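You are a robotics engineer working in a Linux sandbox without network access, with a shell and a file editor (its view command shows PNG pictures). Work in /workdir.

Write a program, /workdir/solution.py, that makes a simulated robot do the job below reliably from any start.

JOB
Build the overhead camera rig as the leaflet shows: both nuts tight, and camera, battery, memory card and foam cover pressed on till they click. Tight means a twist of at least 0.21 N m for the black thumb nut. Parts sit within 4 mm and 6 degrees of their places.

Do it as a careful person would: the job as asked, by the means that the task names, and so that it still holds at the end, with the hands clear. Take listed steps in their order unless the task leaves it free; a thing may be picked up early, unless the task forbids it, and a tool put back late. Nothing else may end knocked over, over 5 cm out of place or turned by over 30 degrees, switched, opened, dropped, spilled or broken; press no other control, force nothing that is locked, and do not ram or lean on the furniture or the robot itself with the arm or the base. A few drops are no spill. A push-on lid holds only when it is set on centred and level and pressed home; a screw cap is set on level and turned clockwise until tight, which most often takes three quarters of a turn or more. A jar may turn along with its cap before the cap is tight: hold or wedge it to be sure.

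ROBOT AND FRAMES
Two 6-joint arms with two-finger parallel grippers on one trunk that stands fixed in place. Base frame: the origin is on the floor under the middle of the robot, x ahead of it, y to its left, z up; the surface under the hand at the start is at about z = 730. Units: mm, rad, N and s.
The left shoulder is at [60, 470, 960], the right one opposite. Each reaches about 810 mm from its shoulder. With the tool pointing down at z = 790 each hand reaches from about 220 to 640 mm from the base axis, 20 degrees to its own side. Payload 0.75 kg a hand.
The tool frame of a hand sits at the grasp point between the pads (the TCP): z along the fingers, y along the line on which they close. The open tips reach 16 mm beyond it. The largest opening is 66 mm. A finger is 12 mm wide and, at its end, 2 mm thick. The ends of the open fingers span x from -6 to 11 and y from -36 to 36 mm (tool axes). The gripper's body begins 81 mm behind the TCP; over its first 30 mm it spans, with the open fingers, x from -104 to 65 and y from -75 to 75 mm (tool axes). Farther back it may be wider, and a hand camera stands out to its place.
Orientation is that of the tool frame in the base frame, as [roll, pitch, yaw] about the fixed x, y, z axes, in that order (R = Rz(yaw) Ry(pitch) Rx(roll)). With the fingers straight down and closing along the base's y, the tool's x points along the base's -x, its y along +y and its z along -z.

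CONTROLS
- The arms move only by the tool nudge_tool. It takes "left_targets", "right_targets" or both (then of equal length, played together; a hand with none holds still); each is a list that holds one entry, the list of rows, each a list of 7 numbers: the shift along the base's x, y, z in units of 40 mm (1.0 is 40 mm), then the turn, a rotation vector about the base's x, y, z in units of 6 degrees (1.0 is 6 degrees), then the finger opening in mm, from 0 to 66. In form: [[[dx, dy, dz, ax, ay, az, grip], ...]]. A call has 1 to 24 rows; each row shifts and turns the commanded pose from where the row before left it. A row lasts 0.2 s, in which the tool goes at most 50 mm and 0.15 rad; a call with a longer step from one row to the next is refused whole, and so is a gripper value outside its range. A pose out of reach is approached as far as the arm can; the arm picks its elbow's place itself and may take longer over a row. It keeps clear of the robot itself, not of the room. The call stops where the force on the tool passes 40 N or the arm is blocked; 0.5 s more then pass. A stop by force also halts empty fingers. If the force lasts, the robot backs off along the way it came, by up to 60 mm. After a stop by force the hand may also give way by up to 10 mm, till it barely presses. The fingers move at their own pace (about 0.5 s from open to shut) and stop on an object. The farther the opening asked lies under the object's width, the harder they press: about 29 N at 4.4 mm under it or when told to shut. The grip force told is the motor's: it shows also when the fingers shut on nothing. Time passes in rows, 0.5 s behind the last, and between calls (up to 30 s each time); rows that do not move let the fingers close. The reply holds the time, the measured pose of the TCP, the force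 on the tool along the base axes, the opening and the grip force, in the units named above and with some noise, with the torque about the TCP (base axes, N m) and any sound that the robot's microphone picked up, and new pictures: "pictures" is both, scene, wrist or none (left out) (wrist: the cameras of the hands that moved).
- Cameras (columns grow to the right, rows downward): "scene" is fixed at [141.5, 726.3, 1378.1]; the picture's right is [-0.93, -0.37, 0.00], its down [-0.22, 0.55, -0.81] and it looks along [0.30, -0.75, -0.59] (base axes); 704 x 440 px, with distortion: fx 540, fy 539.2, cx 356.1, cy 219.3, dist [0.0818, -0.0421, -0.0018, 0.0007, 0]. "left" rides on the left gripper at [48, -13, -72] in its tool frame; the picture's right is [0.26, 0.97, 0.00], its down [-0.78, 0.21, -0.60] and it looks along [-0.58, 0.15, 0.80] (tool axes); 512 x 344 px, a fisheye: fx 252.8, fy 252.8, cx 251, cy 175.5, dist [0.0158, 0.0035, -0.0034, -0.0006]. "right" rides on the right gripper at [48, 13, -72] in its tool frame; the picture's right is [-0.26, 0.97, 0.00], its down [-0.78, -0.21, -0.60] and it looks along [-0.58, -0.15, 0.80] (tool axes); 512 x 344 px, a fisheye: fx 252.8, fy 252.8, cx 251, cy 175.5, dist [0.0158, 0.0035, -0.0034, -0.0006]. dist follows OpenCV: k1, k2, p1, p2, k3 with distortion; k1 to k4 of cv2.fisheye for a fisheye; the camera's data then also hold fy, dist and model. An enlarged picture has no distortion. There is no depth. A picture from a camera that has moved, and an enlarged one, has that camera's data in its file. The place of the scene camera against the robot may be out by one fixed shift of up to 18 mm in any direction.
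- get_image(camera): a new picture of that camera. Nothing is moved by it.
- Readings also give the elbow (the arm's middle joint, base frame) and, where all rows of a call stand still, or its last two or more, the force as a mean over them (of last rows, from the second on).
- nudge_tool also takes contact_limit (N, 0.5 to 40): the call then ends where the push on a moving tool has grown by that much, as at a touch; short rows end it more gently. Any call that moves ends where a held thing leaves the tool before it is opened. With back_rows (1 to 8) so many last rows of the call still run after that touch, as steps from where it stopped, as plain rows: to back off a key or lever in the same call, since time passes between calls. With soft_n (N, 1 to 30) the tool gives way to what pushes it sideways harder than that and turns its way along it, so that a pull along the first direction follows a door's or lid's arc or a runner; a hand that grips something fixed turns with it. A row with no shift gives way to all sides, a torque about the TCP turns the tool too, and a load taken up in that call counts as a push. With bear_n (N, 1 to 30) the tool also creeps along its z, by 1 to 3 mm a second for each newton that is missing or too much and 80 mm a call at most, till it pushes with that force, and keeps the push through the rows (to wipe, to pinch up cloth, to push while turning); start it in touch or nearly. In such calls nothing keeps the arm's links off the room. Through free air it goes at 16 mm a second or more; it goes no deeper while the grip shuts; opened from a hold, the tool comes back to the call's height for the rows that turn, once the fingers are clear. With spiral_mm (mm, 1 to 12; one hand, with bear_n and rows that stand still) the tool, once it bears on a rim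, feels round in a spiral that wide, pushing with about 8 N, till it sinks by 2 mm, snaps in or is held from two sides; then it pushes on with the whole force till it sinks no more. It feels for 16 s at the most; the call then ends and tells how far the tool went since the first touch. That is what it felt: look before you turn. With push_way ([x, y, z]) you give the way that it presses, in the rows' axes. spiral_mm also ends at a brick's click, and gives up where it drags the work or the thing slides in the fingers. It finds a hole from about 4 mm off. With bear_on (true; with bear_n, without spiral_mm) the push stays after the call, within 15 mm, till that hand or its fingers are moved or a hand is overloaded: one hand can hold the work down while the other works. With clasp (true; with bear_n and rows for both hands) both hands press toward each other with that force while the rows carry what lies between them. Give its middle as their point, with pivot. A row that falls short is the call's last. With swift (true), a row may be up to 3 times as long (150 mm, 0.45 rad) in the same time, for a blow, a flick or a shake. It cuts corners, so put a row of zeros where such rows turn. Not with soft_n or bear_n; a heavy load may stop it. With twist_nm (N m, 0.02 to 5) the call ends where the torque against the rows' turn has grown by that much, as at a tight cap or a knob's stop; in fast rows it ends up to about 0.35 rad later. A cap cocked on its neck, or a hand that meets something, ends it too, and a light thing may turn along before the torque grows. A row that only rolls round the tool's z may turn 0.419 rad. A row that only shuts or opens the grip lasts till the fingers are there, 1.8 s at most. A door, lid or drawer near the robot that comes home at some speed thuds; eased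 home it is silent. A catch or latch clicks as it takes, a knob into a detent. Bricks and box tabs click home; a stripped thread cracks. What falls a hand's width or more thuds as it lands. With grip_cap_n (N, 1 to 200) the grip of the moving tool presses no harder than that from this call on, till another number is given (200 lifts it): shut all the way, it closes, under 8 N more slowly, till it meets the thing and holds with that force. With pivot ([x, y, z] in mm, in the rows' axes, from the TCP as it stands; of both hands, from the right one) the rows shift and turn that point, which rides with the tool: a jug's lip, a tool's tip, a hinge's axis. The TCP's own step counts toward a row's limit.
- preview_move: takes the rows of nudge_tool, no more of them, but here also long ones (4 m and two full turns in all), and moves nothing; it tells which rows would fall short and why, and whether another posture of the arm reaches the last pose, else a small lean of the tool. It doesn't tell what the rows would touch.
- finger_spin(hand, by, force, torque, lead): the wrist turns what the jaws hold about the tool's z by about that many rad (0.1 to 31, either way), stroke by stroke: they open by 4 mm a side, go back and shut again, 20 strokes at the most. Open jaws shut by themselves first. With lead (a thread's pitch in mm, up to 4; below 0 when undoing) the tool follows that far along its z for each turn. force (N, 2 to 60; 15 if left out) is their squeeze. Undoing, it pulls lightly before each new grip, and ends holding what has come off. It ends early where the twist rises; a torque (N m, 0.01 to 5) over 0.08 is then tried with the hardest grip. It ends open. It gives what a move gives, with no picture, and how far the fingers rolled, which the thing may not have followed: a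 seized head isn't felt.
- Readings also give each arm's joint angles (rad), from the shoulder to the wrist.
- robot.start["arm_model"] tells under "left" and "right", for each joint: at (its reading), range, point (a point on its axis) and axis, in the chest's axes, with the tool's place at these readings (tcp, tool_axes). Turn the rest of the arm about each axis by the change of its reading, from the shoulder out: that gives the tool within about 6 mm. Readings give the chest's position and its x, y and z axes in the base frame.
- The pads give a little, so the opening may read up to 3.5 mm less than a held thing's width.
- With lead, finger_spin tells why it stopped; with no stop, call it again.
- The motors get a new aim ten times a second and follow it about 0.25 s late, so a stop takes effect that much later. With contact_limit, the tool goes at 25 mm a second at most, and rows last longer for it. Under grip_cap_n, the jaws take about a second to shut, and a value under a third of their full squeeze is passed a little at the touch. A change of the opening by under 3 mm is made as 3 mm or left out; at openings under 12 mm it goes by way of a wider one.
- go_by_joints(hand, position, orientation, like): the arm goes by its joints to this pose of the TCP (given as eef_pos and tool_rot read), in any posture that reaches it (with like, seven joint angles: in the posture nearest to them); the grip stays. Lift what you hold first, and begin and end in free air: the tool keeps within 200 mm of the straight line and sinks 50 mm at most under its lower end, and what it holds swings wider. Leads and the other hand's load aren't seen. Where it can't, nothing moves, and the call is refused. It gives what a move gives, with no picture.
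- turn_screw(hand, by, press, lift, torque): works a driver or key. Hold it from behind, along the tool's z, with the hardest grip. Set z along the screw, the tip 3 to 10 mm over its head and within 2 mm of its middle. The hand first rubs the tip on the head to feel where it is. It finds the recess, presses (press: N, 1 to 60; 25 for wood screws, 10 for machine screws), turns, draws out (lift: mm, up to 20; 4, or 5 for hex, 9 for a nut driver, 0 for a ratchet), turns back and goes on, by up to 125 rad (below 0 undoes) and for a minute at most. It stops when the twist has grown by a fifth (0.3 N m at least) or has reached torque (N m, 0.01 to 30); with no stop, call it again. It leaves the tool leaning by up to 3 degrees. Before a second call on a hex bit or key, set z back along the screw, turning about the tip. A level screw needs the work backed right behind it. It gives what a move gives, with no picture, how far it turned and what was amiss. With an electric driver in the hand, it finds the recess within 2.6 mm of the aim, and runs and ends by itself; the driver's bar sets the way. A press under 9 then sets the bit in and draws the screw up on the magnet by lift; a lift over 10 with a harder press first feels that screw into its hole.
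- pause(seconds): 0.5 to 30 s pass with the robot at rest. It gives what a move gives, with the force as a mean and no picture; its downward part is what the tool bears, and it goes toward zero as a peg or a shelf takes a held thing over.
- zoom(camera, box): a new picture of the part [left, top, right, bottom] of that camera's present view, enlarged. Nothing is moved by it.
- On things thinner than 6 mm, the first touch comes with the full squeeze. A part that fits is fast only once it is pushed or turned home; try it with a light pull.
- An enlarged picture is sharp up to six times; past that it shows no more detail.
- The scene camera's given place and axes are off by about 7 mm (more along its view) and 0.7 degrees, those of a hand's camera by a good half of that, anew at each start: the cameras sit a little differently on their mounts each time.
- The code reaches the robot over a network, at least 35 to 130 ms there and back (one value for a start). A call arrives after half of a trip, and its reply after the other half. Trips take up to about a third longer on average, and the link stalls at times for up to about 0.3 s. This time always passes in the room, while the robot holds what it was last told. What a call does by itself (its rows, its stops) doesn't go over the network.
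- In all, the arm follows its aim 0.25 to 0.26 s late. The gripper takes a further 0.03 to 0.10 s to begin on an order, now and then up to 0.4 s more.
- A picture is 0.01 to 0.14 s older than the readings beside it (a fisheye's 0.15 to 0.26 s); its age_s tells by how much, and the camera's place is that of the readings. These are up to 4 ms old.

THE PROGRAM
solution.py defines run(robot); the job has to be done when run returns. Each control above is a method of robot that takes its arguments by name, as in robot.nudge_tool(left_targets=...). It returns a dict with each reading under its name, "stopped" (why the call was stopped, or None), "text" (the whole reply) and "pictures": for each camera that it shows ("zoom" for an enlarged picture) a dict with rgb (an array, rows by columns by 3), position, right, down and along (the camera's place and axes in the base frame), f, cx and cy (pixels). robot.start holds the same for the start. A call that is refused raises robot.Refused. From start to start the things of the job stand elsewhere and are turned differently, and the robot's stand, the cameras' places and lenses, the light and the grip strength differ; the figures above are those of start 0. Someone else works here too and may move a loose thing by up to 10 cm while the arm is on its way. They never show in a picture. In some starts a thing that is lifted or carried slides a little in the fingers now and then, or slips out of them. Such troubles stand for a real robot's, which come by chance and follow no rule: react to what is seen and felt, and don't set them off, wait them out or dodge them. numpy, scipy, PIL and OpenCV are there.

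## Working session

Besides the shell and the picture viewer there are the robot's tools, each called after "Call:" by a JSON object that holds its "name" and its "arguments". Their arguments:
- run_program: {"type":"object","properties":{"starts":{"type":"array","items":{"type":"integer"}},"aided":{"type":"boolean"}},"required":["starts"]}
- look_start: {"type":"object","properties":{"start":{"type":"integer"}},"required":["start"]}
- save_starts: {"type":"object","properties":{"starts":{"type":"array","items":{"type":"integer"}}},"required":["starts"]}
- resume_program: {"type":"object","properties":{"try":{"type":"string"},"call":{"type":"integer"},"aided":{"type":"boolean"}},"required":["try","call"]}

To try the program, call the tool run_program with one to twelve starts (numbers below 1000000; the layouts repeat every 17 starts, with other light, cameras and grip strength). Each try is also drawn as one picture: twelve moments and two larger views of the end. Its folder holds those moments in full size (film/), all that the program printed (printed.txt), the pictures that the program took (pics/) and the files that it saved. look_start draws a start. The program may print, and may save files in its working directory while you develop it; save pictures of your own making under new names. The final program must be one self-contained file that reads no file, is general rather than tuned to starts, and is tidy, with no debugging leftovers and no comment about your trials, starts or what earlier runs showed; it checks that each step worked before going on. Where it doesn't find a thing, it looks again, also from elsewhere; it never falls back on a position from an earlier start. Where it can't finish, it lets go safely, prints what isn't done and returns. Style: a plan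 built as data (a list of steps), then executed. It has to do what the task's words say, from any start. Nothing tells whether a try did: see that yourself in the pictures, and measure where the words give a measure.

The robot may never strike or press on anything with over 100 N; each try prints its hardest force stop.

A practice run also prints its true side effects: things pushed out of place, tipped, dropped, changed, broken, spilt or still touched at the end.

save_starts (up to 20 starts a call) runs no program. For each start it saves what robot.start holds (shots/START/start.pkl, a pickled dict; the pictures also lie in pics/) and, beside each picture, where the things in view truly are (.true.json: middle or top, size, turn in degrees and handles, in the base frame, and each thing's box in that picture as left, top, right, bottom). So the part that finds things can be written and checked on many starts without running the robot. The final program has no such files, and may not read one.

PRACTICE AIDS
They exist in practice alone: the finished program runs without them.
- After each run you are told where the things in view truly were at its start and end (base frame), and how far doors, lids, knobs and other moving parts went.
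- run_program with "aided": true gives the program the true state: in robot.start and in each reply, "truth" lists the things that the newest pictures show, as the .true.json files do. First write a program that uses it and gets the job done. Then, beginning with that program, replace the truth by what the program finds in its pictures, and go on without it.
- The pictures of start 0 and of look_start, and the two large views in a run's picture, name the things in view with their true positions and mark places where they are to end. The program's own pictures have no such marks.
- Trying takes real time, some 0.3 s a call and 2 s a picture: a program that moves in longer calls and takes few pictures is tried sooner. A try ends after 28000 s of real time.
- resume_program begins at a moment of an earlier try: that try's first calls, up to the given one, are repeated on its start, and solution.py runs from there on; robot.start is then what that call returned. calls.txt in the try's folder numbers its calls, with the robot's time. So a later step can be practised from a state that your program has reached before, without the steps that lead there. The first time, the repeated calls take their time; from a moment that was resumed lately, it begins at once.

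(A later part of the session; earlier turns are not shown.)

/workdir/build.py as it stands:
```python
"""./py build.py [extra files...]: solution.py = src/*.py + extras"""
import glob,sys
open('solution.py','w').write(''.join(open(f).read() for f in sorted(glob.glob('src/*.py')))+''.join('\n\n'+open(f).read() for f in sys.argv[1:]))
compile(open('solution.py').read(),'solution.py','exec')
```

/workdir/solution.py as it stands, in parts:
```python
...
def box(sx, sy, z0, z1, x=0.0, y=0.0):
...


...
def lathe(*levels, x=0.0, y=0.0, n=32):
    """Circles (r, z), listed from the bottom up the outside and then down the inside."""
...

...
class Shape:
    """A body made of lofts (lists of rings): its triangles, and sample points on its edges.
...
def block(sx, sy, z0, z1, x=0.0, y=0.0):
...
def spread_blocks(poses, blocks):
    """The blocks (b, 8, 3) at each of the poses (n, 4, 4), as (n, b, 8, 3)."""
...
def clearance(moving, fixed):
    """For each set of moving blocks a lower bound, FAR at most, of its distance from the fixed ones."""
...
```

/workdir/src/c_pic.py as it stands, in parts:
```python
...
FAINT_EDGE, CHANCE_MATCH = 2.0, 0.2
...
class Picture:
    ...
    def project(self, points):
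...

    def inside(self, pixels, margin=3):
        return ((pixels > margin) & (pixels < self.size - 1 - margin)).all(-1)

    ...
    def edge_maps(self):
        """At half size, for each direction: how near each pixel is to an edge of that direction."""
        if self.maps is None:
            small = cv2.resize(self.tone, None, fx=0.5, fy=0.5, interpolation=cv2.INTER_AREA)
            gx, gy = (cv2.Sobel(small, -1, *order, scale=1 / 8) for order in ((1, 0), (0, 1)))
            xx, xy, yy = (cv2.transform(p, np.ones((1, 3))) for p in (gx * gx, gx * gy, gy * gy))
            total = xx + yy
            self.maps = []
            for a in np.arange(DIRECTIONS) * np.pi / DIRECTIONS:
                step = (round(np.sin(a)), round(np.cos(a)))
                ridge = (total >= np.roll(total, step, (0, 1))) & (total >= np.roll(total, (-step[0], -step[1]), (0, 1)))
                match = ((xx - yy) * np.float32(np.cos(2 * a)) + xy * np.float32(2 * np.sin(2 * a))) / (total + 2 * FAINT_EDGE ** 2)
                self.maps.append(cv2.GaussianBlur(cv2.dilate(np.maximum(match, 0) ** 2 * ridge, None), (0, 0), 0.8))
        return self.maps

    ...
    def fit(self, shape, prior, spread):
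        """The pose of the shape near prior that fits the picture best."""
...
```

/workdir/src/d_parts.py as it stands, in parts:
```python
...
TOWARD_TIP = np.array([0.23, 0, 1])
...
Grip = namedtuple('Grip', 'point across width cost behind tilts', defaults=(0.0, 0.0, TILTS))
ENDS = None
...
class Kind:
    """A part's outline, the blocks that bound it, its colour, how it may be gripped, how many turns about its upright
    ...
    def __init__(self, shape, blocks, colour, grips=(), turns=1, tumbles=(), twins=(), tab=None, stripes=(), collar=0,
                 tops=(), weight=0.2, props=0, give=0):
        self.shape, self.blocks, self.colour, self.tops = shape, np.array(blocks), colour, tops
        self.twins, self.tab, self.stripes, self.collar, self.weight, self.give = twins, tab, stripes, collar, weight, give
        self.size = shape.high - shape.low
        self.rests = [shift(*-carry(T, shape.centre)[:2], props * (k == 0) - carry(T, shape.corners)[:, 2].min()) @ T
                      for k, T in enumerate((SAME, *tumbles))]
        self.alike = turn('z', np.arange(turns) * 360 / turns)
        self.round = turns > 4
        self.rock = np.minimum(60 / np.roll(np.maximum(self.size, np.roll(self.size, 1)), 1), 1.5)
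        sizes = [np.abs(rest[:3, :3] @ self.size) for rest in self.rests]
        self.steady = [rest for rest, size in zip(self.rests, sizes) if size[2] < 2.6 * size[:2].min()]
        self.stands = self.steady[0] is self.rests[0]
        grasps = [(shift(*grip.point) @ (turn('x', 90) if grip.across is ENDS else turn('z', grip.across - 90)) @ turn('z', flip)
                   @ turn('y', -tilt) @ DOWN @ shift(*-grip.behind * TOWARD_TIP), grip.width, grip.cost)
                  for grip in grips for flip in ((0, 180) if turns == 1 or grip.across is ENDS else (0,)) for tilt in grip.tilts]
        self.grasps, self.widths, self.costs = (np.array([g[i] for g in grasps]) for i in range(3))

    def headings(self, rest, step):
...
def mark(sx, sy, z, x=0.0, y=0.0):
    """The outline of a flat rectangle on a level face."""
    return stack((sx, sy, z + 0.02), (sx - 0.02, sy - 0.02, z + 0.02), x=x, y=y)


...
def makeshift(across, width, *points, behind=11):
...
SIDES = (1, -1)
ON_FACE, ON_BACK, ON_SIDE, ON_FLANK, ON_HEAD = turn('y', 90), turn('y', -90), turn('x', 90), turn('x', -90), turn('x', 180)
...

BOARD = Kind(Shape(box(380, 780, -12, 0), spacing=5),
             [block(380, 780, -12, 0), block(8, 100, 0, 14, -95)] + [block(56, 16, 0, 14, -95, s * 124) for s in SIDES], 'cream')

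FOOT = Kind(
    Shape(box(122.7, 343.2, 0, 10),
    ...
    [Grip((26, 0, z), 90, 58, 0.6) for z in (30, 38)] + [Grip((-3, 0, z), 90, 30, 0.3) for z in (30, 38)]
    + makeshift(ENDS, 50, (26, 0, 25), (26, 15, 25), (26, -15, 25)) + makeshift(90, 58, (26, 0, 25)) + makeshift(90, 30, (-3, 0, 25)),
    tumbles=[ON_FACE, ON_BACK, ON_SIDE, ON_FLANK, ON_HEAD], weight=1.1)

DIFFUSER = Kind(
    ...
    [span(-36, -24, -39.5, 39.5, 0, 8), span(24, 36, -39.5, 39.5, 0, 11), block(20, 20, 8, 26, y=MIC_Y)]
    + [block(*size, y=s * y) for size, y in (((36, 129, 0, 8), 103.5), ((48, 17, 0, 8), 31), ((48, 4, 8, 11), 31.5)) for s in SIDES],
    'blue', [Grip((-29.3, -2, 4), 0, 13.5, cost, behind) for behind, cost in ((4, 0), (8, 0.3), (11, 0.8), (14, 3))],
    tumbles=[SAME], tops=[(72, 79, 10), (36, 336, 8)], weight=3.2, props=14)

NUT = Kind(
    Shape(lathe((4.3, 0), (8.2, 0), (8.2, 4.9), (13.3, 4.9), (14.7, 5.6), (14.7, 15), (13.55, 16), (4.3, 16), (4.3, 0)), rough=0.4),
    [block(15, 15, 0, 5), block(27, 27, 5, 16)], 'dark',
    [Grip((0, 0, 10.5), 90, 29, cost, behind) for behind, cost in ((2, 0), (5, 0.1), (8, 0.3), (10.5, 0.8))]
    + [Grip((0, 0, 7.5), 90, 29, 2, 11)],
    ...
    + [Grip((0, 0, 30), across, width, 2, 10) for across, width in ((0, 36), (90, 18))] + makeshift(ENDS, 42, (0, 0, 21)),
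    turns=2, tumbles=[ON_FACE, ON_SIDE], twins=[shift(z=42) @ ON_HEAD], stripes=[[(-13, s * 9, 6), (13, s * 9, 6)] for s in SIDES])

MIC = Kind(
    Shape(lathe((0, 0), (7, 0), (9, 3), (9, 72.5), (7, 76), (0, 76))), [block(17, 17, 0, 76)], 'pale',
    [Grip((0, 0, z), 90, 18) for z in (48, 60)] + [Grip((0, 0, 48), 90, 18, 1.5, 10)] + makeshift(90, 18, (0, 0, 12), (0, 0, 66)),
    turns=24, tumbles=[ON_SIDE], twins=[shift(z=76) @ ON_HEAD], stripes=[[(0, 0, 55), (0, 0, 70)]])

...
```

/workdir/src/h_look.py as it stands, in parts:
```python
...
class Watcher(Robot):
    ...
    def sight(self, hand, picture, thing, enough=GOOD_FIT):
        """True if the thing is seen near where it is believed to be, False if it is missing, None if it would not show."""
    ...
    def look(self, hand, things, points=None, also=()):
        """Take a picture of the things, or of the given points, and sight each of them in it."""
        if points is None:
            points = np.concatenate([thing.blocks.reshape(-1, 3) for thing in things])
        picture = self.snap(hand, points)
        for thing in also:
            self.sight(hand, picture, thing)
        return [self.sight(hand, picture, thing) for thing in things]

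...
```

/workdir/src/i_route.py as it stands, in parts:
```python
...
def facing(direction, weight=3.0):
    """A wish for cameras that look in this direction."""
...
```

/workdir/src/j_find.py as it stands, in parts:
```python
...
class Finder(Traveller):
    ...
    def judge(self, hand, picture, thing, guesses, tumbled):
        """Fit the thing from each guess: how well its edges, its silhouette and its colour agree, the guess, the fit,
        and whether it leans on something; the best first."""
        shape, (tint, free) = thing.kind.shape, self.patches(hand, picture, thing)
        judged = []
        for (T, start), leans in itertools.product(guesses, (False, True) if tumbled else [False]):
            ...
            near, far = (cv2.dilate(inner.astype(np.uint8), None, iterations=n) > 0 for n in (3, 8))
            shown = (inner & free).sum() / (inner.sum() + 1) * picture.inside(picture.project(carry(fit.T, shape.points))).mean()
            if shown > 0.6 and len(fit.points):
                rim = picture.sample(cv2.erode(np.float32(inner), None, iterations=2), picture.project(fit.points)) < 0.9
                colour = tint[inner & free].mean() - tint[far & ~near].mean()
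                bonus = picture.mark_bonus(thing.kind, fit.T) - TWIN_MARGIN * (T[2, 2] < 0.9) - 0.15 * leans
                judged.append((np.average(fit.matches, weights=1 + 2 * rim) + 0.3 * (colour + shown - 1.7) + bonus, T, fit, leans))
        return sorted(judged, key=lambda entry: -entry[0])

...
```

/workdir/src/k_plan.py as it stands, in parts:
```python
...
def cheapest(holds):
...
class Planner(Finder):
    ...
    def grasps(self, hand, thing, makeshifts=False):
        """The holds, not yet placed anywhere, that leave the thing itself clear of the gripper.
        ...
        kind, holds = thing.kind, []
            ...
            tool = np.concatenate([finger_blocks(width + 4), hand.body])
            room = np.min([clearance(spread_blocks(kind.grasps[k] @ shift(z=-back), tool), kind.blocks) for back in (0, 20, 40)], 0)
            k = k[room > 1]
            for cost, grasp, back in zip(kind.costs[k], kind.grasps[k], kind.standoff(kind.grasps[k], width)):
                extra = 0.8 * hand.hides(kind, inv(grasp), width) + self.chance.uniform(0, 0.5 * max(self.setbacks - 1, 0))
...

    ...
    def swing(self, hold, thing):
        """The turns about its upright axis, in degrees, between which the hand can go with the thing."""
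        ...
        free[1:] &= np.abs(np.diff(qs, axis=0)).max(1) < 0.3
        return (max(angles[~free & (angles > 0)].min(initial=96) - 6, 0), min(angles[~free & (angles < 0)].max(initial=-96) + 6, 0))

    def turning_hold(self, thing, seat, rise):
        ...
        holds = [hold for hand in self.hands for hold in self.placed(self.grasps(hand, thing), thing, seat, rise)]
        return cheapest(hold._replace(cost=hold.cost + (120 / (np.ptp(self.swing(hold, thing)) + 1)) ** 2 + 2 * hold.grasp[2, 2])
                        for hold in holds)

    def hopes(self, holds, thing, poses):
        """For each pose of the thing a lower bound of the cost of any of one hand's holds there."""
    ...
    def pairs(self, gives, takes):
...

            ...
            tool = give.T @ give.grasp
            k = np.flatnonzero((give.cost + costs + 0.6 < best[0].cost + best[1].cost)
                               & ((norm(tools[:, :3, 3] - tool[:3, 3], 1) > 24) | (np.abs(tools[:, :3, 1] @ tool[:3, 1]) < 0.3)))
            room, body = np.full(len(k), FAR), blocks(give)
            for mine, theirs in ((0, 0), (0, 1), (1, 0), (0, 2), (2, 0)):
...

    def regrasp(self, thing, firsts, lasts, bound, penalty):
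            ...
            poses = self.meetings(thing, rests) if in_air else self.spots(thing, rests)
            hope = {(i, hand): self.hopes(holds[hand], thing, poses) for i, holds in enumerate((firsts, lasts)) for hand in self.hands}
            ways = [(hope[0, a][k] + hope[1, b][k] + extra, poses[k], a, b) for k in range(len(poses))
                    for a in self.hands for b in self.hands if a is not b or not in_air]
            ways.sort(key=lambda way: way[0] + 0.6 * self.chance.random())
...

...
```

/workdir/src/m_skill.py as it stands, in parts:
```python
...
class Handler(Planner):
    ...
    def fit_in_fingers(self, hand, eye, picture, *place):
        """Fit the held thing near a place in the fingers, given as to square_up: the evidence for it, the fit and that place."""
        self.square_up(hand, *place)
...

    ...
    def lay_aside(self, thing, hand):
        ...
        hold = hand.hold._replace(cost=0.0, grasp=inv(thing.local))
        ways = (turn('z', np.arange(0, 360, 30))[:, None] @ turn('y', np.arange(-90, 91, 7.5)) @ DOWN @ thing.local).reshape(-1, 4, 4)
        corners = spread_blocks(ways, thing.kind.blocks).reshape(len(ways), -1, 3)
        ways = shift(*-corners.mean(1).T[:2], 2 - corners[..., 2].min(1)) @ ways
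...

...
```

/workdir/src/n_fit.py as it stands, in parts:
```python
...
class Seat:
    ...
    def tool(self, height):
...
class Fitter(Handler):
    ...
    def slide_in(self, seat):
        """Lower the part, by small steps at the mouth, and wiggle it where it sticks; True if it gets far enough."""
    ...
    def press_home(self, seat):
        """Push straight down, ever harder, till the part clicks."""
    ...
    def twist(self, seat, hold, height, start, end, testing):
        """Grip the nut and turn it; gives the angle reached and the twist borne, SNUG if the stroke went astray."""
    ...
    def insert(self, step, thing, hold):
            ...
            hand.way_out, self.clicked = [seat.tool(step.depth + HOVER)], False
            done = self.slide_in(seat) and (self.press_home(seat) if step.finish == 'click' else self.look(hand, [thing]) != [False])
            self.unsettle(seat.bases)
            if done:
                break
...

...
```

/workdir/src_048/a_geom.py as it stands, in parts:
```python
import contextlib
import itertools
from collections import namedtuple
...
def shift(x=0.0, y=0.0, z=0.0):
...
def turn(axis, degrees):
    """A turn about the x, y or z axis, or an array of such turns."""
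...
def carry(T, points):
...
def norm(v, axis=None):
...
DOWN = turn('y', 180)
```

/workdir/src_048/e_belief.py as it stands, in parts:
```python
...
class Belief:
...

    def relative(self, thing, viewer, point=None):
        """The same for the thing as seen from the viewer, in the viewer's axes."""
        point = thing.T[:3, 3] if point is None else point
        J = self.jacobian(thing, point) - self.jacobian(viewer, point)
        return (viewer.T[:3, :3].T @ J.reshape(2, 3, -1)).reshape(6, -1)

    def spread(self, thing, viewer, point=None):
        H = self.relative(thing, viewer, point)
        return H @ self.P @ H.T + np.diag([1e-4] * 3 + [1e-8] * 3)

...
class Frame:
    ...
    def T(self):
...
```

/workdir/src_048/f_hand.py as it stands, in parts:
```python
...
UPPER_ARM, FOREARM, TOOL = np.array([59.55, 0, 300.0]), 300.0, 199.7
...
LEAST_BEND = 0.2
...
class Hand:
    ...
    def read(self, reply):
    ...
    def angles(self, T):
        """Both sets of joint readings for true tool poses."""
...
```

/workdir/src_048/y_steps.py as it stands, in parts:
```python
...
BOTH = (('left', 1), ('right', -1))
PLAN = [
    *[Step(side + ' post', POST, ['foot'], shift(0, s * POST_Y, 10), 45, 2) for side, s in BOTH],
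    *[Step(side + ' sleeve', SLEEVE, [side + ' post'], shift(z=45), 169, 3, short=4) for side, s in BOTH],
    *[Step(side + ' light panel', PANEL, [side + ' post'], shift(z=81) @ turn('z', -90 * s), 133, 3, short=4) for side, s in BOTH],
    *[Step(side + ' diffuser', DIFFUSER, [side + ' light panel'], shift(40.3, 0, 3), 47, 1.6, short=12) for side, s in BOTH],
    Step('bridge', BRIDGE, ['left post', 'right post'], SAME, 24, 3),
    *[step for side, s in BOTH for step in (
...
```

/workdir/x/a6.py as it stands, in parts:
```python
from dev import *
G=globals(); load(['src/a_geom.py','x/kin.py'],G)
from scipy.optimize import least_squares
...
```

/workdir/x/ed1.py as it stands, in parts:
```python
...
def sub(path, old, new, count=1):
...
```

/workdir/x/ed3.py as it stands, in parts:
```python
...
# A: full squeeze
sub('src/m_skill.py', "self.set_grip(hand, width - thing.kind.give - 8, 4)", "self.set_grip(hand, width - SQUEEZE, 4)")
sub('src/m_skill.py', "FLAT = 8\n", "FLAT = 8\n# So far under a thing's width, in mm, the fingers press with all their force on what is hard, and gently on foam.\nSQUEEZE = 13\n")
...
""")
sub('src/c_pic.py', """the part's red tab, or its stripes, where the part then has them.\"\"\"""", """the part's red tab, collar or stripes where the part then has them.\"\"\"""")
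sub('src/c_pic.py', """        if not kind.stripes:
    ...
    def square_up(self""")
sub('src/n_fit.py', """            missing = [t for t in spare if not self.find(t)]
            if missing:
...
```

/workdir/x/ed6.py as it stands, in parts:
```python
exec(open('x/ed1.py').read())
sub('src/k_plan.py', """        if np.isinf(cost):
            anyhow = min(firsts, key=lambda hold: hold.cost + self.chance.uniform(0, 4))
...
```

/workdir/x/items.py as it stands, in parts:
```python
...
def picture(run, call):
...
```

```bash
cd /workdir && cat x/ed1.py && grep -n "def facing" -A6 src/*.py && grep -n "also=\|\.spread(\|\.relative(\|mark(" src/*.py x/hook.py x/inject.py | cut -c1-160 && sed -n 66,74p src/f_hand.py
```

```text
import re
def sub(path, old, new, count=1):
    s=open(path).read()
    assert s.count(old)>=1, (path, old)
    assert count!=1 or s.count(old)==1, ('many', path, old)
    open(path,'w').write(s.replace(old,new))
def method(path, name, new):
    """replace a method or function by name"""
    s=open(path).read()
    m=re.search(r'^( *)def %s\(.*?(?=^\1(?:def |@)|^class |^# ---|^def |^[A-Z_]+ = |\Z)'%name, s, re.S|re.M)
    assert m,(path,name)
    tail=m.group(0)[len(m.group(0).rstrip('\n')):]
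    open(path,'w').write(s[:m.start()]+new.strip('\n')+tail+s[m.end():])
src/i_route.py:158:def facing(direction, weight=3.0):
src/i_route.py-159-    """A wish for cameras that look in this direction."""
src/i_route.py-160-    return lambda cameras: weight * norm(cameras[:, :3, 2] - unit(direction), 1)
src/d_parts.py:52:def mark(sx, sy, z, x=0.0, y=0.0):
src/d_parts.py:82:          lathe((45.75, 10.01), (42.75, 10.01), n=48), mark(30, 3, 10), mark(3, 30, 10), spacing=1.5),
src/d_parts.py:146:    Shape(box(55.7, 96, 0, 42), mark(31.8, 5.5, 42, y=CARD_Y), mark(37.85, 19.75, 42, y=BATTERY_Y),
src/d_parts.py:147:          mark(44.4, 40.3, 42, y=7.2), lathe((17.99, -0.02), (18, -0.02))),
src/e_belief.py:34:        H = self.relative(thing, viewer, point)
src/e_belief.py:39:        H = self.relative(thing, viewer)
src/h_look.py:59:        spread = self.belief.spread(thing, hand.camera)
src/h_look.py:84:    def look(self, hand, things, points=None, also=()):
src/h_look.py:97:        fit = picture.fit(shape, inv(hand.camera.local), 2 * self.belief.spread(hand, hand.camera))
src/j_find.py:118:            prior, spread = inv(hand.camera.T) @ self.probe.T, self.belief.spread(self.probe, hand.camera)

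def solve(shoulder, T):
    """Joint angles for tool poses, with the wrist bent either way: shape (..., 2, 6). The elbow always stays a little bent."""
    wrist = T[..., :3, 3] - TOOL * T[..., :3, 2] - shoulder
    upper = norm(UPPER_ARM)
    bend = np.arccos(np.clip(((wrist ** 2).sum(-1) - upper ** 2 - FOREARM ** 2) / (2 * upper * FOREARM), -1, np.cos(LEAST_BEND)))
    waist = np.arctan2(wrist[..., 1], wrist[..., 0])
    lift = (np.arctan2(np.hypot(wrist[..., 0], wrist[..., 1]), wrist[..., 2])
            - np.arctan2(FOREARM * np.sin(bend), upper + FOREARM * np.cos(bend)))
```

```bash
cd /workdir && cat > x/e_tidy.py <<'EOF'
exec(open('x/ed1.py').read())
sub('src/a_geom.py', 'import contextlib\n', '''"""Builds the overhead camera rig with two arms.

The hands' cameras find the parts by fitting their outlines, and one Kalman filter keeps the parts' poses together with
the errors of the arms and of the cameras. For each step of PLAN a planner chooses the grasps; the part is lined up by
sight, slid home by feel and checked by sight, by its click or by its twist. After a trouble the step begins afresh.
"""

import contextlib
''')
sub('src/c_pic.py', "def inside(self, pixels, margin=3):\n        return ((pixels > margin) & (pixels < self.size - 1 - margin)).all(-1)",
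    "def inside(self, pixels):\n        return ((pixels > 3) & (pixels < self.size - 4)).all(-1)")
sub('src/c_pic.py', """                match = ((xx - yy) * np.float32(np.cos(2 * a)) + xy * np.float32(2 * np.sin(2 * a))) / (total + 2 * FAINT_EDGE ** 2)
""", """                match = (xx - yy) * np.float32(np.cos(2 * a)) + xy * np.float32(2 * np.sin(2 * a))
                match /= total + 2 * FAINT_EDGE ** 2
""")
sub('src/d_parts.py', "def mark(sx, sy, z, x=0.0, y=0.0):", "def mark(sx, sy, z, y=0.0):")
sub('src/d_parts.py', "(sx - 0.02, sy - 0.02, z + 0.02), x=x, y=y)", "(sx - 0.02, sy - 0.02, z + 0.02), y=y)")
sub('src/d_parts.py', """        grasps = [(shift(*grip.point) @ (turn('x', 90) if grip.across is ENDS else turn('z', grip.across - 90)) @ turn('z', flip)
                   @ turn('y', -tilt) @ DOWN @ shift(*-grip.behind * TOWARD_TIP), grip.width, grip.cost)
                  for grip in grips for flip in ((0, 180) if turns == 1 or grip.across is ENDS else (0,)) for tilt in grip.tilts]
""", """        grasps = [(shift(*grip.point) @ (turn('x', 90) if grip.across is ENDS else turn('z', grip.across - 90))
                   @ turn('z', flip) @ turn('y', -tilt) @ DOWN @ shift(*-grip.behind * TOWARD_TIP), grip.width, grip.cost)
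                  for grip in grips for flip in ((0, 180) if turns == 1 or grip.across is ENDS else (0,))
                  for tilt in grip.tilts]
""")
sub('src/d_parts.py', """BOARD = Kind(Shape(box(380, 780, -12, 0), spacing=5),
             [block(380, 780, -12, 0), block(8, 100, 0, 14, -95)] + [block(56, 16, 0, 14, -95, s * 124) for s in SIDES], 'cream')
""", """BOARD = Kind(
    Shape(box(380, 780, -12, 0), spacing=5),
    [block(380, 780, -12, 0), block(8, 100, 0, 14, -95)] + [block(56, 16, 0, 14, -95, s * 124) for s in SIDES], 'cream')
""")
sub('src/d_parts.py', """    + makeshift(ENDS, 50, (26, 0, 25), (26, 15, 25), (26, -15, 25)) + makeshift(90, 58, (26, 0, 25)) + makeshift(90, 30, (-3, 0, 25)),
""", """    + makeshift(ENDS, 50, (26, 0, 25), (26, 15, 25), (26, -15, 25))
    + makeshift(90, 58, (26, 0, 25)) + makeshift(90, 30, (-3, 0, 25)),
""")
sub('src/d_parts.py', """    + [block(*size, y=s * y) for size, y in (((36, 129, 0, 8), 103.5), ((48, 17, 0, 8), 31), ((48, 4, 8, 11), 31.5)) for s in SIDES],
""", """    + [block(*size, y=s * y) for size, y in (((36, 129, 0, 8), 103.5), ((48, 17, 0, 8), 31), ((48, 4, 8, 11), 31.5))
       for s in SIDES],
""")
sub('src/d_parts.py', """    Shape(lathe((4.3, 0), (8.2, 0), (8.2, 4.9), (13.3, 4.9), (14.7, 5.6), (14.7, 15), (13.55, 16), (4.3, 16), (4.3, 0)), rough=0.4),
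""", """    Shape(lathe((4.3, 0), (8.2, 0), (8.2, 4.9), (13.3, 4.9), (14.7, 5.6), (14.7, 15), (13.55, 16), (4.3, 16), (4.3, 0)),
          rough=0.4),
""")
sub('src/d_parts.py', """twins=[shift(z=42) @ ON_HEAD], stripes=[[(-13, s * 9, 6), (13, s * 9, 6)] for s in SIDES])""",
    """twins=[shift(z=42) @ ON_HEAD],
    stripes=[[(-13, s * 9, 6), (13, s * 9, 6)] for s in SIDES])""")
sub('src/d_parts.py', """[Grip((0, 0, 48), 90, 18, 1.5, 10)] + makeshift(90, 18, (0, 0, 12), (0, 0, 66)),""",
    """[Grip((0, 0, 48), 90, 18, 1.5, 10)]
    + makeshift(90, 18, (0, 0, 12), (0, 0, 66)),""")
sub('src/f_hand.py', """    bend = np.arccos(np.clip(((wrist ** 2).sum(-1) - upper ** 2 - FOREARM ** 2) / (2 * upper * FOREARM), -1, np.cos(LEAST_BEND)))
""", """    cosine = ((wrist ** 2).sum(-1) - upper ** 2 - FOREARM ** 2) / (2 * upper * FOREARM)
    bend = np.arccos(np.clip(cosine, -1, np.cos(LEAST_BEND)))
""")
sub('src/j_find.py', """            shown = (inner & free).sum() / (inner.sum() + 1) * picture.inside(picture.project(carry(fit.T, shape.points))).mean()
""", """            shown = (inner & free).sum() / (inner.sum() + 1)
            shown *= picture.inside(picture.project(carry(fit.T, shape.points))).mean()
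""")
sub('src/j_find.py', """                judged.append((np.average(fit.matches, weights=1 + 2 * rim) + 0.3 * (colour + shown - 1.7) + bonus, T, fit, leans))
""", """                edges = np.average(fit.matches, weights=1 + 2 * rim)
                judged.append((edges + 0.3 * (colour + shown - 1.7) + bonus, T, fit, leans))
""")
sub('src/k_plan.py', """            room = np.min([clearance(spread_blocks(kind.grasps[k] @ shift(z=-back), tool), kind.blocks) for back in (0, 20, 40)], 0)
""", """            room = np.min([clearance(spread_blocks(kind.grasps[k] @ shift(z=-back), tool), kind.blocks)
                           for back in (0, 20, 40)], 0)
""")
sub('src/k_plan.py', """        return (max(angles[~free & (angles > 0)].min(initial=96) - 6, 0), min(angles[~free & (angles < 0)].max(initial=-96) + 6, 0))
""", """        barred = angles[~free]
        return max(barred[barred > 0].min(initial=96) - 6, 0), min(barred[barred < 0].max(initial=-96) + 6, 0)
""")
sub('src/k_plan.py', """        return cheapest(hold._replace(cost=hold.cost + (120 / (np.ptp(self.swing(hold, thing)) + 1)) ** 2 + 2 * hold.grasp[2, 2])
                        for hold in holds)
""", """        extras = [(120 / (np.ptp(self.swing(hold, thing)) + 1)) ** 2 + 2 * hold.grasp[2, 2] for hold in holds]
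        return cheapest(hold._replace(cost=hold.cost + extra) for hold, extra in zip(holds, extras))
""")
sub('src/k_plan.py', """            k = np.flatnonzero((give.cost + costs + 0.6 < best[0].cost + best[1].cost)
                               & ((norm(tools[:, :3, 3] - tool[:3, 3], 1) > 24) | (np.abs(tools[:, :3, 1] @ tool[:3, 1]) < 0.3)))
""", """            apart = (norm(tools[:, :3, 3] - tool[:3, 3], 1) > 24) | (np.abs(tools[:, :3, 1] @ tool[:3, 1]) < 0.3)
            k = np.flatnonzero(apart & (give.cost + costs + 0.6 < best[0].cost + best[1].cost))
""")
sub('src/k_plan.py', """            hope = {(i, hand): self.hopes(holds[hand], thing, poses) for i, holds in enumerate((firsts, lasts)) for hand in self.hands}
""", """            hope = {(i, hand): self.hopes(holds[hand], thing, poses)
                    for i, holds in enumerate((firsts, lasts)) for hand in self.hands}
""")
sub('src/m_skill.py', '''"""Fit the held thing near a place in the fingers, given as to square_up: the evidence for it, the fit and that place."""''',
    '''"""Fit the held thing near a place in the fingers, given as to square_up: the evidence, the fit and that place."""''')
sub('src/m_skill.py', """        ways = (turn('z', np.arange(0, 360, 30))[:, None] @ turn('y', np.arange(-90, 91, 7.5)) @ DOWN @ thing.local).reshape(-1, 4, 4)
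""", """        tools = turn('z', np.arange(0, 360, 30))[:, None] @ turn('y', np.arange(-90, 91, 7.5)) @ DOWN
        ways = tools.reshape(-1, 4, 4) @ thing.local
""")
sub('src/n_fit.py', """            done = self.slide_in(seat) and (self.press_home(seat) if step.finish == 'click' else self.look(hand, [thing]) != [False])
""", """            done = self.slide_in(seat) and (
                self.press_home(seat) if step.finish == 'click' else self.look(hand, [thing]) != [False])
""")
sub('src/y_steps.py', """shift(z=81) @ turn('z', -90 * s), 133, 3, short=4) for side, s in BOTH],""", """shift(z=81) @ turn('z', -90 * s), 133, 3, short=4)
      for side, s in BOTH],""")
sub('src/y_steps.py', """shift(40.3, 0, 3), 47, 1.6, short=12) for side, s in BOTH],""", """shift(40.3, 0, 3), 47, 1.6, short=12)
      for side, s in BOTH],""")
sub('src/i_route.py', "def facing(direction, weight=3.0):", "def facing(direction):")
sub('src/i_route.py', "return lambda cameras: weight * norm(", "return lambda cameras: 3 * norm(")
sub('src/e_belief.py', '''    def relative(self, thing, viewer, point=None):
        """The same for the thing as seen from the viewer, in the viewer's axes."""
        point = thing.T[:3, 3] if point is None else point
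''', '''    def relative(self, thing, viewer):
        """The same for the thing's origin as seen from the viewer, in the viewer's axes."""
        point = thing.T[:3, 3]
''')
sub('src/e_belief.py', '''    def spread(self, thing, viewer, point=None):
        H = self.relative(thing, viewer, point)
''', '''    def spread(self, thing, viewer):
        H = self.relative(thing, viewer)
''')
sub('src/h_look.py', "def look(self, hand, things, points=None, also=()):", "def look(self, hand, things, points=None):")
sub('src/h_look.py', """        for thing in also:
            self.sight(hand, picture, thing)
""", "")
EOF
./py x/e_tidy.py && ./py build.py && ./py x/unused.py; grep -n '.\{129,\}' src/*.py; grep -n "relative(" src/*.py; grep -c '.\{121,\}' solution.py
```

```text
once: ['run']
attr never read: set()
src/e_belief.py:27:    def relative(self, thing, viewer):
src/e_belief.py:34:        H = self.relative(thing, viewer)
src/e_belief.py:39:        H = self.relative(thing, viewer)
64
```

```bash
cd /workdir && cat src/f_hand.py src/i_route.py
```

```text
# ---------------------------------------------------------------- the arms

UPPER_ARM, FOREARM, TOOL = np.array([59.55, 0, 300.0]), 300.0, 199.7
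STRAIGHT = np.arctan2(UPPER_ARM[0], UPPER_ARM[2])
LEAST_BEND = 0.2
LOWEST = np.array([-3.0, -1.7, STRAIGHT + LEAST_BEND, -2.98, -1.7, -2.98])
HIGHEST = np.array([3.0, 1.15, 2.95, 2.98, 1.95, 2.98])
PLAY = np.array([2.5, 12.5, 7.0, 2.0, 2.5, 2.5]) / 1000
STIFFNESS = np.array([90, 320, 265, 50, 110, 10]) * 1000.0
SLACK = np.array([0.8, 1.2, 1.2, 2.0, 2.0, 2.0]) / 1000
STILL = np.array([0.4, 0.4, 0.6, 1.5, 1.2, 3.0]) / 1000
WIDEST = 66.0

# Sections of a finger (z, x from, x to, inner and outer y beyond half the opening) and the gripper's body.
FINGER = ((-77, -20, 20, 7, 27), (-54, -28, 27, 7, 27), (-32, -19.5, 18.5, 4.5, 24.5), (-8, -10.5, 13.5, 2.2, 13.2),
          (16, -2, 9.5, -0.1, 1.9))
GRIPPER = [span(-22, 22, -79, 79, -106, -75), span(-38, 34, -60, 60, -108, -92), span(-40, 20, -35, 35, -142, -104),
           span(-108, -38, -30, 30, -145, -97), span(-34, 34, -34, 34, -230, -140)]
UPPER_BLOCKS = np.array([span(-45, 95, -55, 55, 90, 345)])
FORE_BLOCKS = np.array([span(-42, 42, -45, 45, -30, 310)])


def finger_rings(sections, opening, side):
    rings = np.array([[(x1, opening / 2 + outer, z), (x0, opening / 2 + outer, z), (x0, opening / 2 + inner, z),
                       (x1, opening / 2 + inner, z)] for z, x0, x1, inner, outer in sections])
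    return rings if side > 0 else (rings * (1, -1, 1))[:, ::-1]


def finger_blocks(opening, thicker=0.0):
    sections = np.array(FINGER) + thicker * np.array([0, -1, 1, -0.5, 1])
    sections[-1, 0] += thicker
    return np.array([np.r_[a, b] for side in SIDES
                     for rings in [finger_rings(sections, opening, side)] for a, b in zip(rings, rings[1:])])


def finger_shape(opening):
    """The outline of the fingers' ends."""
    sections = ((-25, -15.9, 16.27, 4.2, 20.4), (16, -1.34, 8.69, -0.1, 1.62))
    return Shape(*[list(rings) + [np.tile(rings[-1].mean(0), (4, 1))]
                   for rings in (finger_rings(sections, opening, side) for side in SIDES)], spacing=0.5)


def joint_frames(shoulder, q):
    """The frames of the six joints and of the tool, for one set of angles or for many."""
    a = np.moveaxis(np.degrees(q), -1, 0)
    steps = (pose(shoulder) @ turn('z', a[0]), turn('y', a[1]), pose(UPPER_ARM) @ turn('y', a[2]),
             shift(z=FOREARM) @ turn('z', a[3]), turn('y', a[4]), turn('z', a[5]), shift(z=TOOL))
    return list(itertools.accumulate(steps, np.matmul))


def joint_effect(frames, point):
    """How a point that rides on the tool shifts and turns with each joint."""
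    axes = np.array([T[:3, i] for T, i in zip(frames, (2, 1, 1, 2, 1, 2))])
    return np.r_[np.cross(axes, point - np.array([T[:3, 3] for T in frames[:6]])).T, axes.T]


def camera_pose(view):
    return pose(view['position'], Rotation.from_matrix(np.array([view['right'], view['down'], view['along']]).T).as_matrix())


def wrapped(angles):
    return (angles + np.pi) % (2 * np.pi) - np.pi


def solve(shoulder, T):
    """Joint angles for tool poses, with the wrist bent either way: shape (..., 2, 6). The elbow always stays a little bent."""
    wrist = T[..., :3, 3] - TOOL * T[..., :3, 2] - shoulder
    upper = norm(UPPER_ARM)
    cosine = ((wrist ** 2).sum(-1) - upper ** 2 - FOREARM ** 2) / (2 * upper * FOREARM)
    bend = np.arccos(np.clip(cosine, -1, np.cos(LEAST_BEND)))
    waist = np.arctan2(wrist[..., 1], wrist[..., 0])
    lift = (np.arctan2(np.hypot(wrist[..., 0], wrist[..., 1]), wrist[..., 2])
            - np.arctan2(FOREARM * np.sin(bend), upper + FOREARM * np.cos(bend)))
    M = turn('y', -np.degrees(lift + bend)) @ turn('z', -np.degrees(waist)) @ T
    q = np.stack([waist, lift - STRAIGHT, bend + STRAIGHT, np.arctan2(M[..., 1, 2], M[..., 0, 2]),
                  np.arccos(np.clip(M[..., 2, 2], -1, 1)), np.arctan2(M[..., 2, 1], -M[..., 2, 0])], -1)
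    return np.stack([q, wrapped(q * (1, 1, 1, 1, -1, 1) + (0, 0, 0, np.pi, 0, np.pi))], -2)


def nearest(both, q):
    """Of the two solutions the one nearer to q, continued past the half turn if that is nearer."""
    both = q + wrapped(both - q)
    second = np.abs(both[..., 1, :] - q).sum(-1) < np.abs(both[..., 0, :] - q).sum(-1)
    return np.where(second[..., None], both[..., 1, :], both[..., 0, :])


def strain(q):
    """How awkward each posture is: infinite where it is out of reach or too near a singular one."""
    bend, wrist = np.maximum(q[..., 2] - STRAIGHT, 0.01), np.maximum(np.abs(q[..., 4]), 0.01)
    room = np.minimum(q - LOWEST, HIGHEST - q)
    cost = 0.45 * (0.5 / bend) ** 3 + 0.5 * (0.35 / wrist) ** 2 + 0.5 * np.exp(-np.abs(room) / 0.12).sum(-1)
    return np.where((bend > 0.27) & (wrist > 0.18) & (room > 0).all(-1), cost + 0.05 * np.abs(q[..., 3]), np.inf)


def singular(q):
    """Whether the wrist or the elbow is so nearly straight that the arm may stall or fold the wrong way."""
    return abs(q[4]) < 0.15 or q[2] < STRAIGHT + 0.8 * LEAST_BEND


def apart(a, b):
    """Roughly how far, in mm, the arm moves between two postures."""
    return norm((a - b) * (500, 500, 400, 160, 220, 110), -1)


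class Hand:
    """An arm. Joint angles are those that the motors read; the true ones differ by estimated offsets."""

    parent = None

    def __init__(self, belief, side, start):
        self.belief, self.side, self.sign = belief, side, 1 if side == 'left' else -1
        self.shoulder = np.array([60.0, 470 * self.sign, 960])
        self.senses = np.array([-self.sign, 1, 1, -self.sign, 1, -self.sign])
        self.slot = belief.add(self, 15)
        self.errors, self.bearings = np.zeros(15), 0
        belief.P[self.slot, self.slot] = np.diag(np.r_[[0.035] * 6, SLACK, [2.5] * 3] ** 2)
        self.q = None
        self.read(start)
        self.aim, self.grip = self.pose_read, WIDEST
        self.way, self.bias, self.adrift = np.zeros(6), np.zeros(6), True
        self.holds, self.hold, self.blind, self.way_out = None, None, False, []
        view = start['pictures'][side]
        self.optics = view['f'], np.array([view['cx'], view['cy']]), np.array(view['dist'])
        self.view_size = np.array(view['rgb'].shape[1::-1])
        self.mount = inv(self.pose_read) @ camera_pose(view)
        self.camera = Frame(belief, self, self.mount)
        self.camera.doubt(3.5, 0.4)
        self.body = np.array(GRIPPER + [block(25, 30, -97, -71, 53, -13 * self.sign)])

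    def read(self, reply):
        self.pose_read = pose(reply[self.side + '_eef_pos'],
                              Rotation.from_euler('xyz', reply[self.side + '_tool_rot']).as_matrix())
        self.opening, self.squeeze = reply[self.side + '_gripper_width'], reply[self.side + '_grip_force']
        self.force = np.array(reply.get(self.side + '_mean force', reply[self.side + '_ft_force']))
        self.moment = np.array(reply[self.side + '_moment'])
        told = np.delete(reply[self.side + '_joint angles'], 2) * self.senses
        q = nearest(solve(self.shoulder, self.pose_read), told)
        q = q if np.abs(q - told).max() < 0.01 else told
        if self.q is not None:
            self.loosen(np.exp(-np.abs(q - self.q).max() / 0.7))
        self.q = q

    def read_view(self, view):
        """A picture's data tell where the arm has settled."""
        self.pose_read = camera_pose(view) @ inv(self.mount)
        q = nearest(solve(self.shoulder, self.pose_read), self.q)
        self.q = q if np.abs(q - self.q).max() < 0.03 else self.q

    def loosen(self, keep):
        """The part of the offsets that goes with the posture fades as the arm moves."""
        slack, P = np.arange(6, 12) + self.slot.start, self.belief.P
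        self.errors[6:12] *= keep
        P[slack] *= keep
        P[:, slack] *= keep
        P[slack, slack] += (1 - keep ** 2) * SLACK ** 2

    def correct(self, step):
        self.errors = self.errors + step

    def frames(self, q):
        return joint_frames(self.shoulder + self.errors[12:], q + self.errors[:6] + self.errors[6:12])

    def angles(self, T):
        """Both sets of joint readings for true tool poses."""
        return solve(self.shoulder + self.errors[12:], T) - self.errors[:6] - self.errors[6:12]

    @property
    def T(self):
        return self.frames(self.q)[-1]

    def unease(self, q):
        """A cost for postures in which the tool truly lies so far from where it is read that the arm may count as blocked."""
        return (norm((self.frames(q)[-1] - joint_frames(self.shoulder, q)[-1])[..., :3, 3], -1) / 52) ** 12

    def effect(self, point):
        J = joint_effect(self.frames(self.q), point)
        return np.c_[J, J, np.eye(6, 3)]

    def blocks_at(self, qs, opening, load=NO_BLOCKS):
        """The arm's blocks, and those of a load given in the tool's frame, at many joint readings."""
        frames = self.frames(np.reshape(qs, (-1, 6)))
        tool = np.concatenate([finger_blocks(opening), self.body, load])
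        return np.concatenate([spread_blocks(frames[6], tool), spread_blocks(frames[1], UPPER_BLOCKS),
                               spread_blocks(frames[2], FORE_BLOCKS)], 1)

    @property
    def load(self):
        return NO_BLOCKS if self.holds is None else carry(self.holds.local, self.holds.kind.blocks)

    @property
    def gripping(self):
        return self.squeeze > 2.5 and self.opening > 0.3 * self.hold.width

    @property
    def blocks(self):
        return self.blocks_at(self.q, self.opening)[0]

    def pixels(self, points):
        """Where points of the camera's frame show in its fisheye picture."""
        f, middle, k = self.optics
        angle = np.arctan2(norm(points[..., :2], -1), points[..., 2])[..., None]
        return middle + f * angle * np.polyval(np.r_[k[::-1], 1], angle ** 2) * unit(points[..., :2])

    def hides(self, kind, local, width):
        """Whether the fingers hide most of a part, held so, from the hand's own camera."""
        view = inv(self.camera.local)
        fingers = carry(view, finger_blocks(width, 1.2))[:, BLOCK_FACES].reshape(-1, 3, 3)
        return hidden(carry(view @ local, kind.shape.points[::9]), fingers).mean() > 0.62

    def sag(self, q):
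        """How far the command has to lie from a joint's reading to bear the weight of the arm and of its load."""
        frames = joint_frames(self.shoulder, q)
        sag = joint_effect(frames, frames[-1][:3, 3])[2] * np.array([0, 36, 28, 20, 20, 0]) / 1e6
        if self.holds is not None:
            kind = self.holds.kind
            sag += kind.weight * joint_effect(frames, carry(frames[-1] @ self.holds.local, kind.shape.centre))[2] / STIFFNESS
        return sag

    def learn(self, before):
        """After a move through free air: take in the part of the joints' lag that neither weight nor friction explains."""
        lag = nearest(solve(self.shoulder, self.aim), self.q) - self.q - self.sag(self.q) - self.bias
        went = (self.q - before) * self.way > STILL
        self.bias = np.clip(self.bias + 0.35 * (lag - np.where(went, PLAY * self.way, np.clip(lag, -PLAY, PLAY))), -0.04, 0.04)

    def command(self, q, push=None):
        """The pose to command so that the joints go to q in spite of sag and friction, and push with a force at a point."""
        angles = q + self.sag(q) + PLAY * self.way + self.bias
        if push is not None:
            angles += push[0] @ joint_effect(self.frames(q), push[1])[:3] / STIFFNESS
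        return joint_frames(self.shoulder, angles)[-1]

    def commands(self, qs, start, push=None):
        """Poses to command, one a row, that lead the joints from start through qs."""
        aims = []
        for before, q in zip([start, *qs], qs):
            self.way = np.where(np.abs(q - before) > STILL, np.sign(q - before), 0)
            aims.append(self.command(q, push))
        return aims

    def line(self, goal, pace, start=None):
        """Joint readings, one a row, along the straight line to a true tool pose."""
        q = self.q if start is None else start
        T = self.frames(q)[-1]
        d = gap(T, goal)
        count = int(max(norm(d[:3]) / pace, norm(d[3:]) / 0.141)) + 1
        qs = []
        for k in range(1, count + 1):
            q = nearest(self.angles(moved(T, d * k / count)), q)
            qs.append(q)
        return qs

    def sweep(self, start, goal, pace):
        """Joint readings, one a row, along the straight line in joint space."""
        tools = self.frames(np.linspace(start, goal, 6))[-1]
        steps = np.array([gap(a, b) for a, b in zip(tools, tools[1:])])
        count = int(max(5 * norm(steps[:, :3], 1).max() / pace, 5 * norm(steps[:, 3:], 1).max() / 0.135,
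                        np.abs(goal - start).max() / 0.2)) + 1
        return list(np.linspace(start, goal, count + 1)[1:])


# ---------------------------------------------------------------- getting about

ROOM = np.array([span(-500, 1500, -1200, 1200, 600, TABLE_Z)]
                + [block(150, 150, 700, 900, 60, s * 470) for s in SIDES] + [span(-300, 175, -390, 390, 700, 852)])
UNSEEN = np.array([span(230, 850, -620, 560, 700, 975)])
# In the board's frame: what stands round it (the leaflet, the cupboard and the cloth).
ROUND_BOARD = np.array([np.r_[rect(190, 440, -12, 345), rect(60, 440, 310, 410)], span(-260, 700, -900, -660, -12, 1200),
                        span(60, 300, 400, 640, -12, 45)])
TRAVEL_ROOM = (22.0, 11.0)


class Traveller(Watcher):
    """Finds ways round the things, and places to look from."""

    def __init__(self, robot):
        super().__init__(robot)
        self.board = self.add('board', BOARD)
        self.board.put(None, shift(490, 0, BOARD_Z), (80, 80, 1.5), (0.15, 0.15, 3))
        self.surveyed = False
        self.chance = np.random.default_rng(1)

    def obstacles(self, without=(), arm=None):
        """The blocks of the room and of the things not held, and those of one arm with its load."""
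        blocks = [ROOM, carry(self.board.T, ROUND_BOARD) if self.surveyed else UNSEEN]
        blocks += [t.blocks for t in self.things
                   if t.known and t not in without and not any(t is hand.holds for hand in self.hands)]
        if arm is not None:
            blocks.append(arm.blocks_at(arm.q, arm.opening, arm.load)[0])
        return np.concatenate(blocks)

    def waypoint(self, hand, ends, tree):
        """A random posture to head for: one high over the table, or one that backs off from a posture of the tree."""
        chance = self.chance
        if chance.random() < 0.4:
            q = ends[0] + chance.random() * (ends[1] - ends[0]) + chance.normal((0, -0.5, 0.15, 0, 0, 0), 0.3)
        else:
            q = tree[chance.integers(len(tree))]
            T = hand.frames(q)[-1] @ shift(z=-chance.uniform(0, 80))
            inward = chance.uniform(-0.05, 0.25) * (hand.shoulder - T[:3, 3])
            q = nearest(hand.angles(moved(T, chance.normal(np.r_[inward + (0, 0, 40), 0, 0, 0], [40] * 3 + [0.2] * 3))), q)
        return np.clip(q, LOWEST, HIGHEST)

    def connect(self, hand, ends, advance):
        """Grow a tree of postures from each end till they meet; gives the chain from one end to the other."""
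        trees, parents = [[q] for q in ends], [[None], [None]]

        def grow(side, target):
            k = int(np.argmin(apart(np.array(trees[side]), target)))
            q = advance(trees[side][k], target)
            if q is target or apart(q, trees[side][k]) > 5:
                trees[side].append(q)
                parents[side].append(k)
                return q

        def branch(side):
            k = len(trees[side]) - 1
            while k is not None:
                yield trees[side][k]
                k = parents[side][k]

        for side in (0, 1) * 350:
            q = grow(side, self.waypoint(hand, ends, trees[side]))
            if q is not None and grow(1 - side, q) is q:
                return list(branch(0))[::-1] + list(branch(1))[1:]
        return None

    def shorten(self, chain, advance):
        """Cut the corners of a chain of postures where there is room."""
        for _ in range(25 if len(chain) > 2 else 0):
            i, j = sorted(self.chance.choice(len(chain) - 1, 2, replace=False))
            a, b = (chain[k] + self.chance.random() * (chain[k + 1] - chain[k]) for k in (i, j))
            if advance(a, b) is b:
                chain = chain[:i + 1] + [a, b] + chain[j + 1:]
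        kept = [0]
        while kept[-1] < len(chain) - 1:
            k = kept[-1]
            kept.append(next((j for j in range(len(chain) - 1, k + 1, -1) if advance(chain[k], chain[j]) is chain[j]), k + 1))
        return [chain[k] for k in kept]

    def route(self, hand, goal):
        """Joint readings, one a row, of a free way to the goal, the slower the tighter it is; None if none is found.
        A load stays over the table."""
        fixed, ends = self.obstacles(arm=self.other(hand)), np.array([hand.q, goal])
        opening = hand.opening if hand.holds else max(hand.opening, hand.grip)
        table_edge = self.board.T[0, 3] - BOARD.size[0] / 2

        def room(qs):
            inward = hand.frames(qs)[-1][:, 0, 3] - table_edge
            return np.minimum(clearance(hand.blocks_at(qs, opening, hand.load), fixed), inward if hand.holds else FAR)

        def advance(a, b):
            """How far the arm gets on the straight way from a to b."""
            qs = np.linspace(a, b, int(apart(a, b) / 15) + 2)
            for k in range(1, len(qs), 16):
                wanted = (at_ends + margin / 200 * apart(qs[k:k + 16, None], ends)).min(1)
                free = room(qs[k:k + 16]) >= np.minimum(wanted, margin)
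                if not free.all():
                    return qs[k - 1 + np.argmin(free)]
            return b

        at_ends = np.minimum(0.7 * room(ends), room(ends) - 1)
        for margin in TRAVEL_ROOM:
            chain = [hand.q, goal] if advance(hand.q, goal) is goal else self.connect(hand, ends, advance)
            if chain is not None:
                chain, pace = self.shorten(chain, advance), margin * (1.5 if hand.holds else 2)
                qs = [q for a, b in zip(chain, chain[1:]) for q in hand.sweep(a, b, pace)]
                return qs[:-1] + [0.3 * ([hand.q] + qs)[-2] + 0.7 * goal, goal]
        return None

    def travel(self, hand, goal, later=()):
        """Go to a posture, after the other arm has made way for it, and for the later ones, if it has to."""
        other = self.other(hand)
        crowded = clearance(hand.blocks_at([goal, *later], WIDEST, hand.load), other.blocks).min() < 22
        if crowded and not other.holds:
            self.park(other)
        path = self.route(hand, goal)
        if path is None and not other.holds:
            self.park(other)
            path = self.route(hand, goal)
        if path is None:
            raise Trouble('no free way for the %s arm' % hand.side)
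        self.drive(hand, path)

    def park(self, hand):
        goal = hand.angles(shift(270, 400 * hand.sign, 1090) @ DOWN)[0]
        if apart(hand.q, goal) > 60:
            path = self.route(hand, goal)
            if path is None:
                raise Trouble('no free way to park the %s arm' % hand.side)
            self.drive(hand, path)

    def viewpoint(self, hand, target, distance, wish, ignore=(), avoid=NO_BLOCKS):
        """A posture from which the hand's camera has a clear view of the target from about that distance.
        wish gives a cost for camera poses; the ignored things may be in the view's way."""
        around, down, roll, far = (a.ravel() for a in np.meshgrid(
            np.arange(-180, 180, 20), (8, 20, 35, 50, 65, 80), np.arange(-180, 180, 30), (0.85, 1, 1.25, 1.6, 2.1)))
        cameras = (pose(target) @ turn('z', around) @ turn('y', 90 + down) @ shift(z=-distance * far)
                   @ turn('z', roll) @ turn('x', -10))
        qs = hand.angles(cameras @ inv(hand.camera.local))
        cost = strain(qs) + hand.unease(qs) + apart(qs, hand.q) / 500 + (wish(cameras) + 3 * np.abs(np.log(far)))[:, None]
        order = np.argsort(cost, None)[:min(np.isfinite(cost).sum(), 900)]
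        fixed = np.concatenate([self.obstacles(arm=self.other(hand) if self.other(hand).holds else None), avoid])
        screens = [t.blocks for t in self.things if t.known and t not in ignore and t.kind is not BOARD]
        screens = np.concatenate(screens + [self.other(hand).blocks if self.other(hand).holds else NO_BLOCKS])
        probes = target + np.array([(0, 0, 0), (9, 0, 5), (-9, 0, 5), (0, 9, 5), (0, -9, 5)])
        for first in range(0, len(order), 30):
            chunk = order[first:first + 30]
            room = clearance(hand.blocks_at(qs.reshape(-1, 6)[chunk], WIDEST, hand.load), fixed)
            for k in chunk[room > 25]:
                seen_from = inv(cameras[k // 2])
                if not hidden(carry(seen_from, probes), carry(seen_from, screens)[:, BLOCK_FACES].reshape(-1, 3, 3)).any():
                    return qs.reshape(-1, 6)[k]
        return None


def facing(direction):
    """A wish for cameras that look in this direction."""
    return lambda cameras: 3 * norm(cameras[:, :3, 2] - unit(direction), 1)
```

```bash
cd /workdir && cp solution.py clean_049.py && ./py build.py x/hook.py
```

```text
(no output)
```

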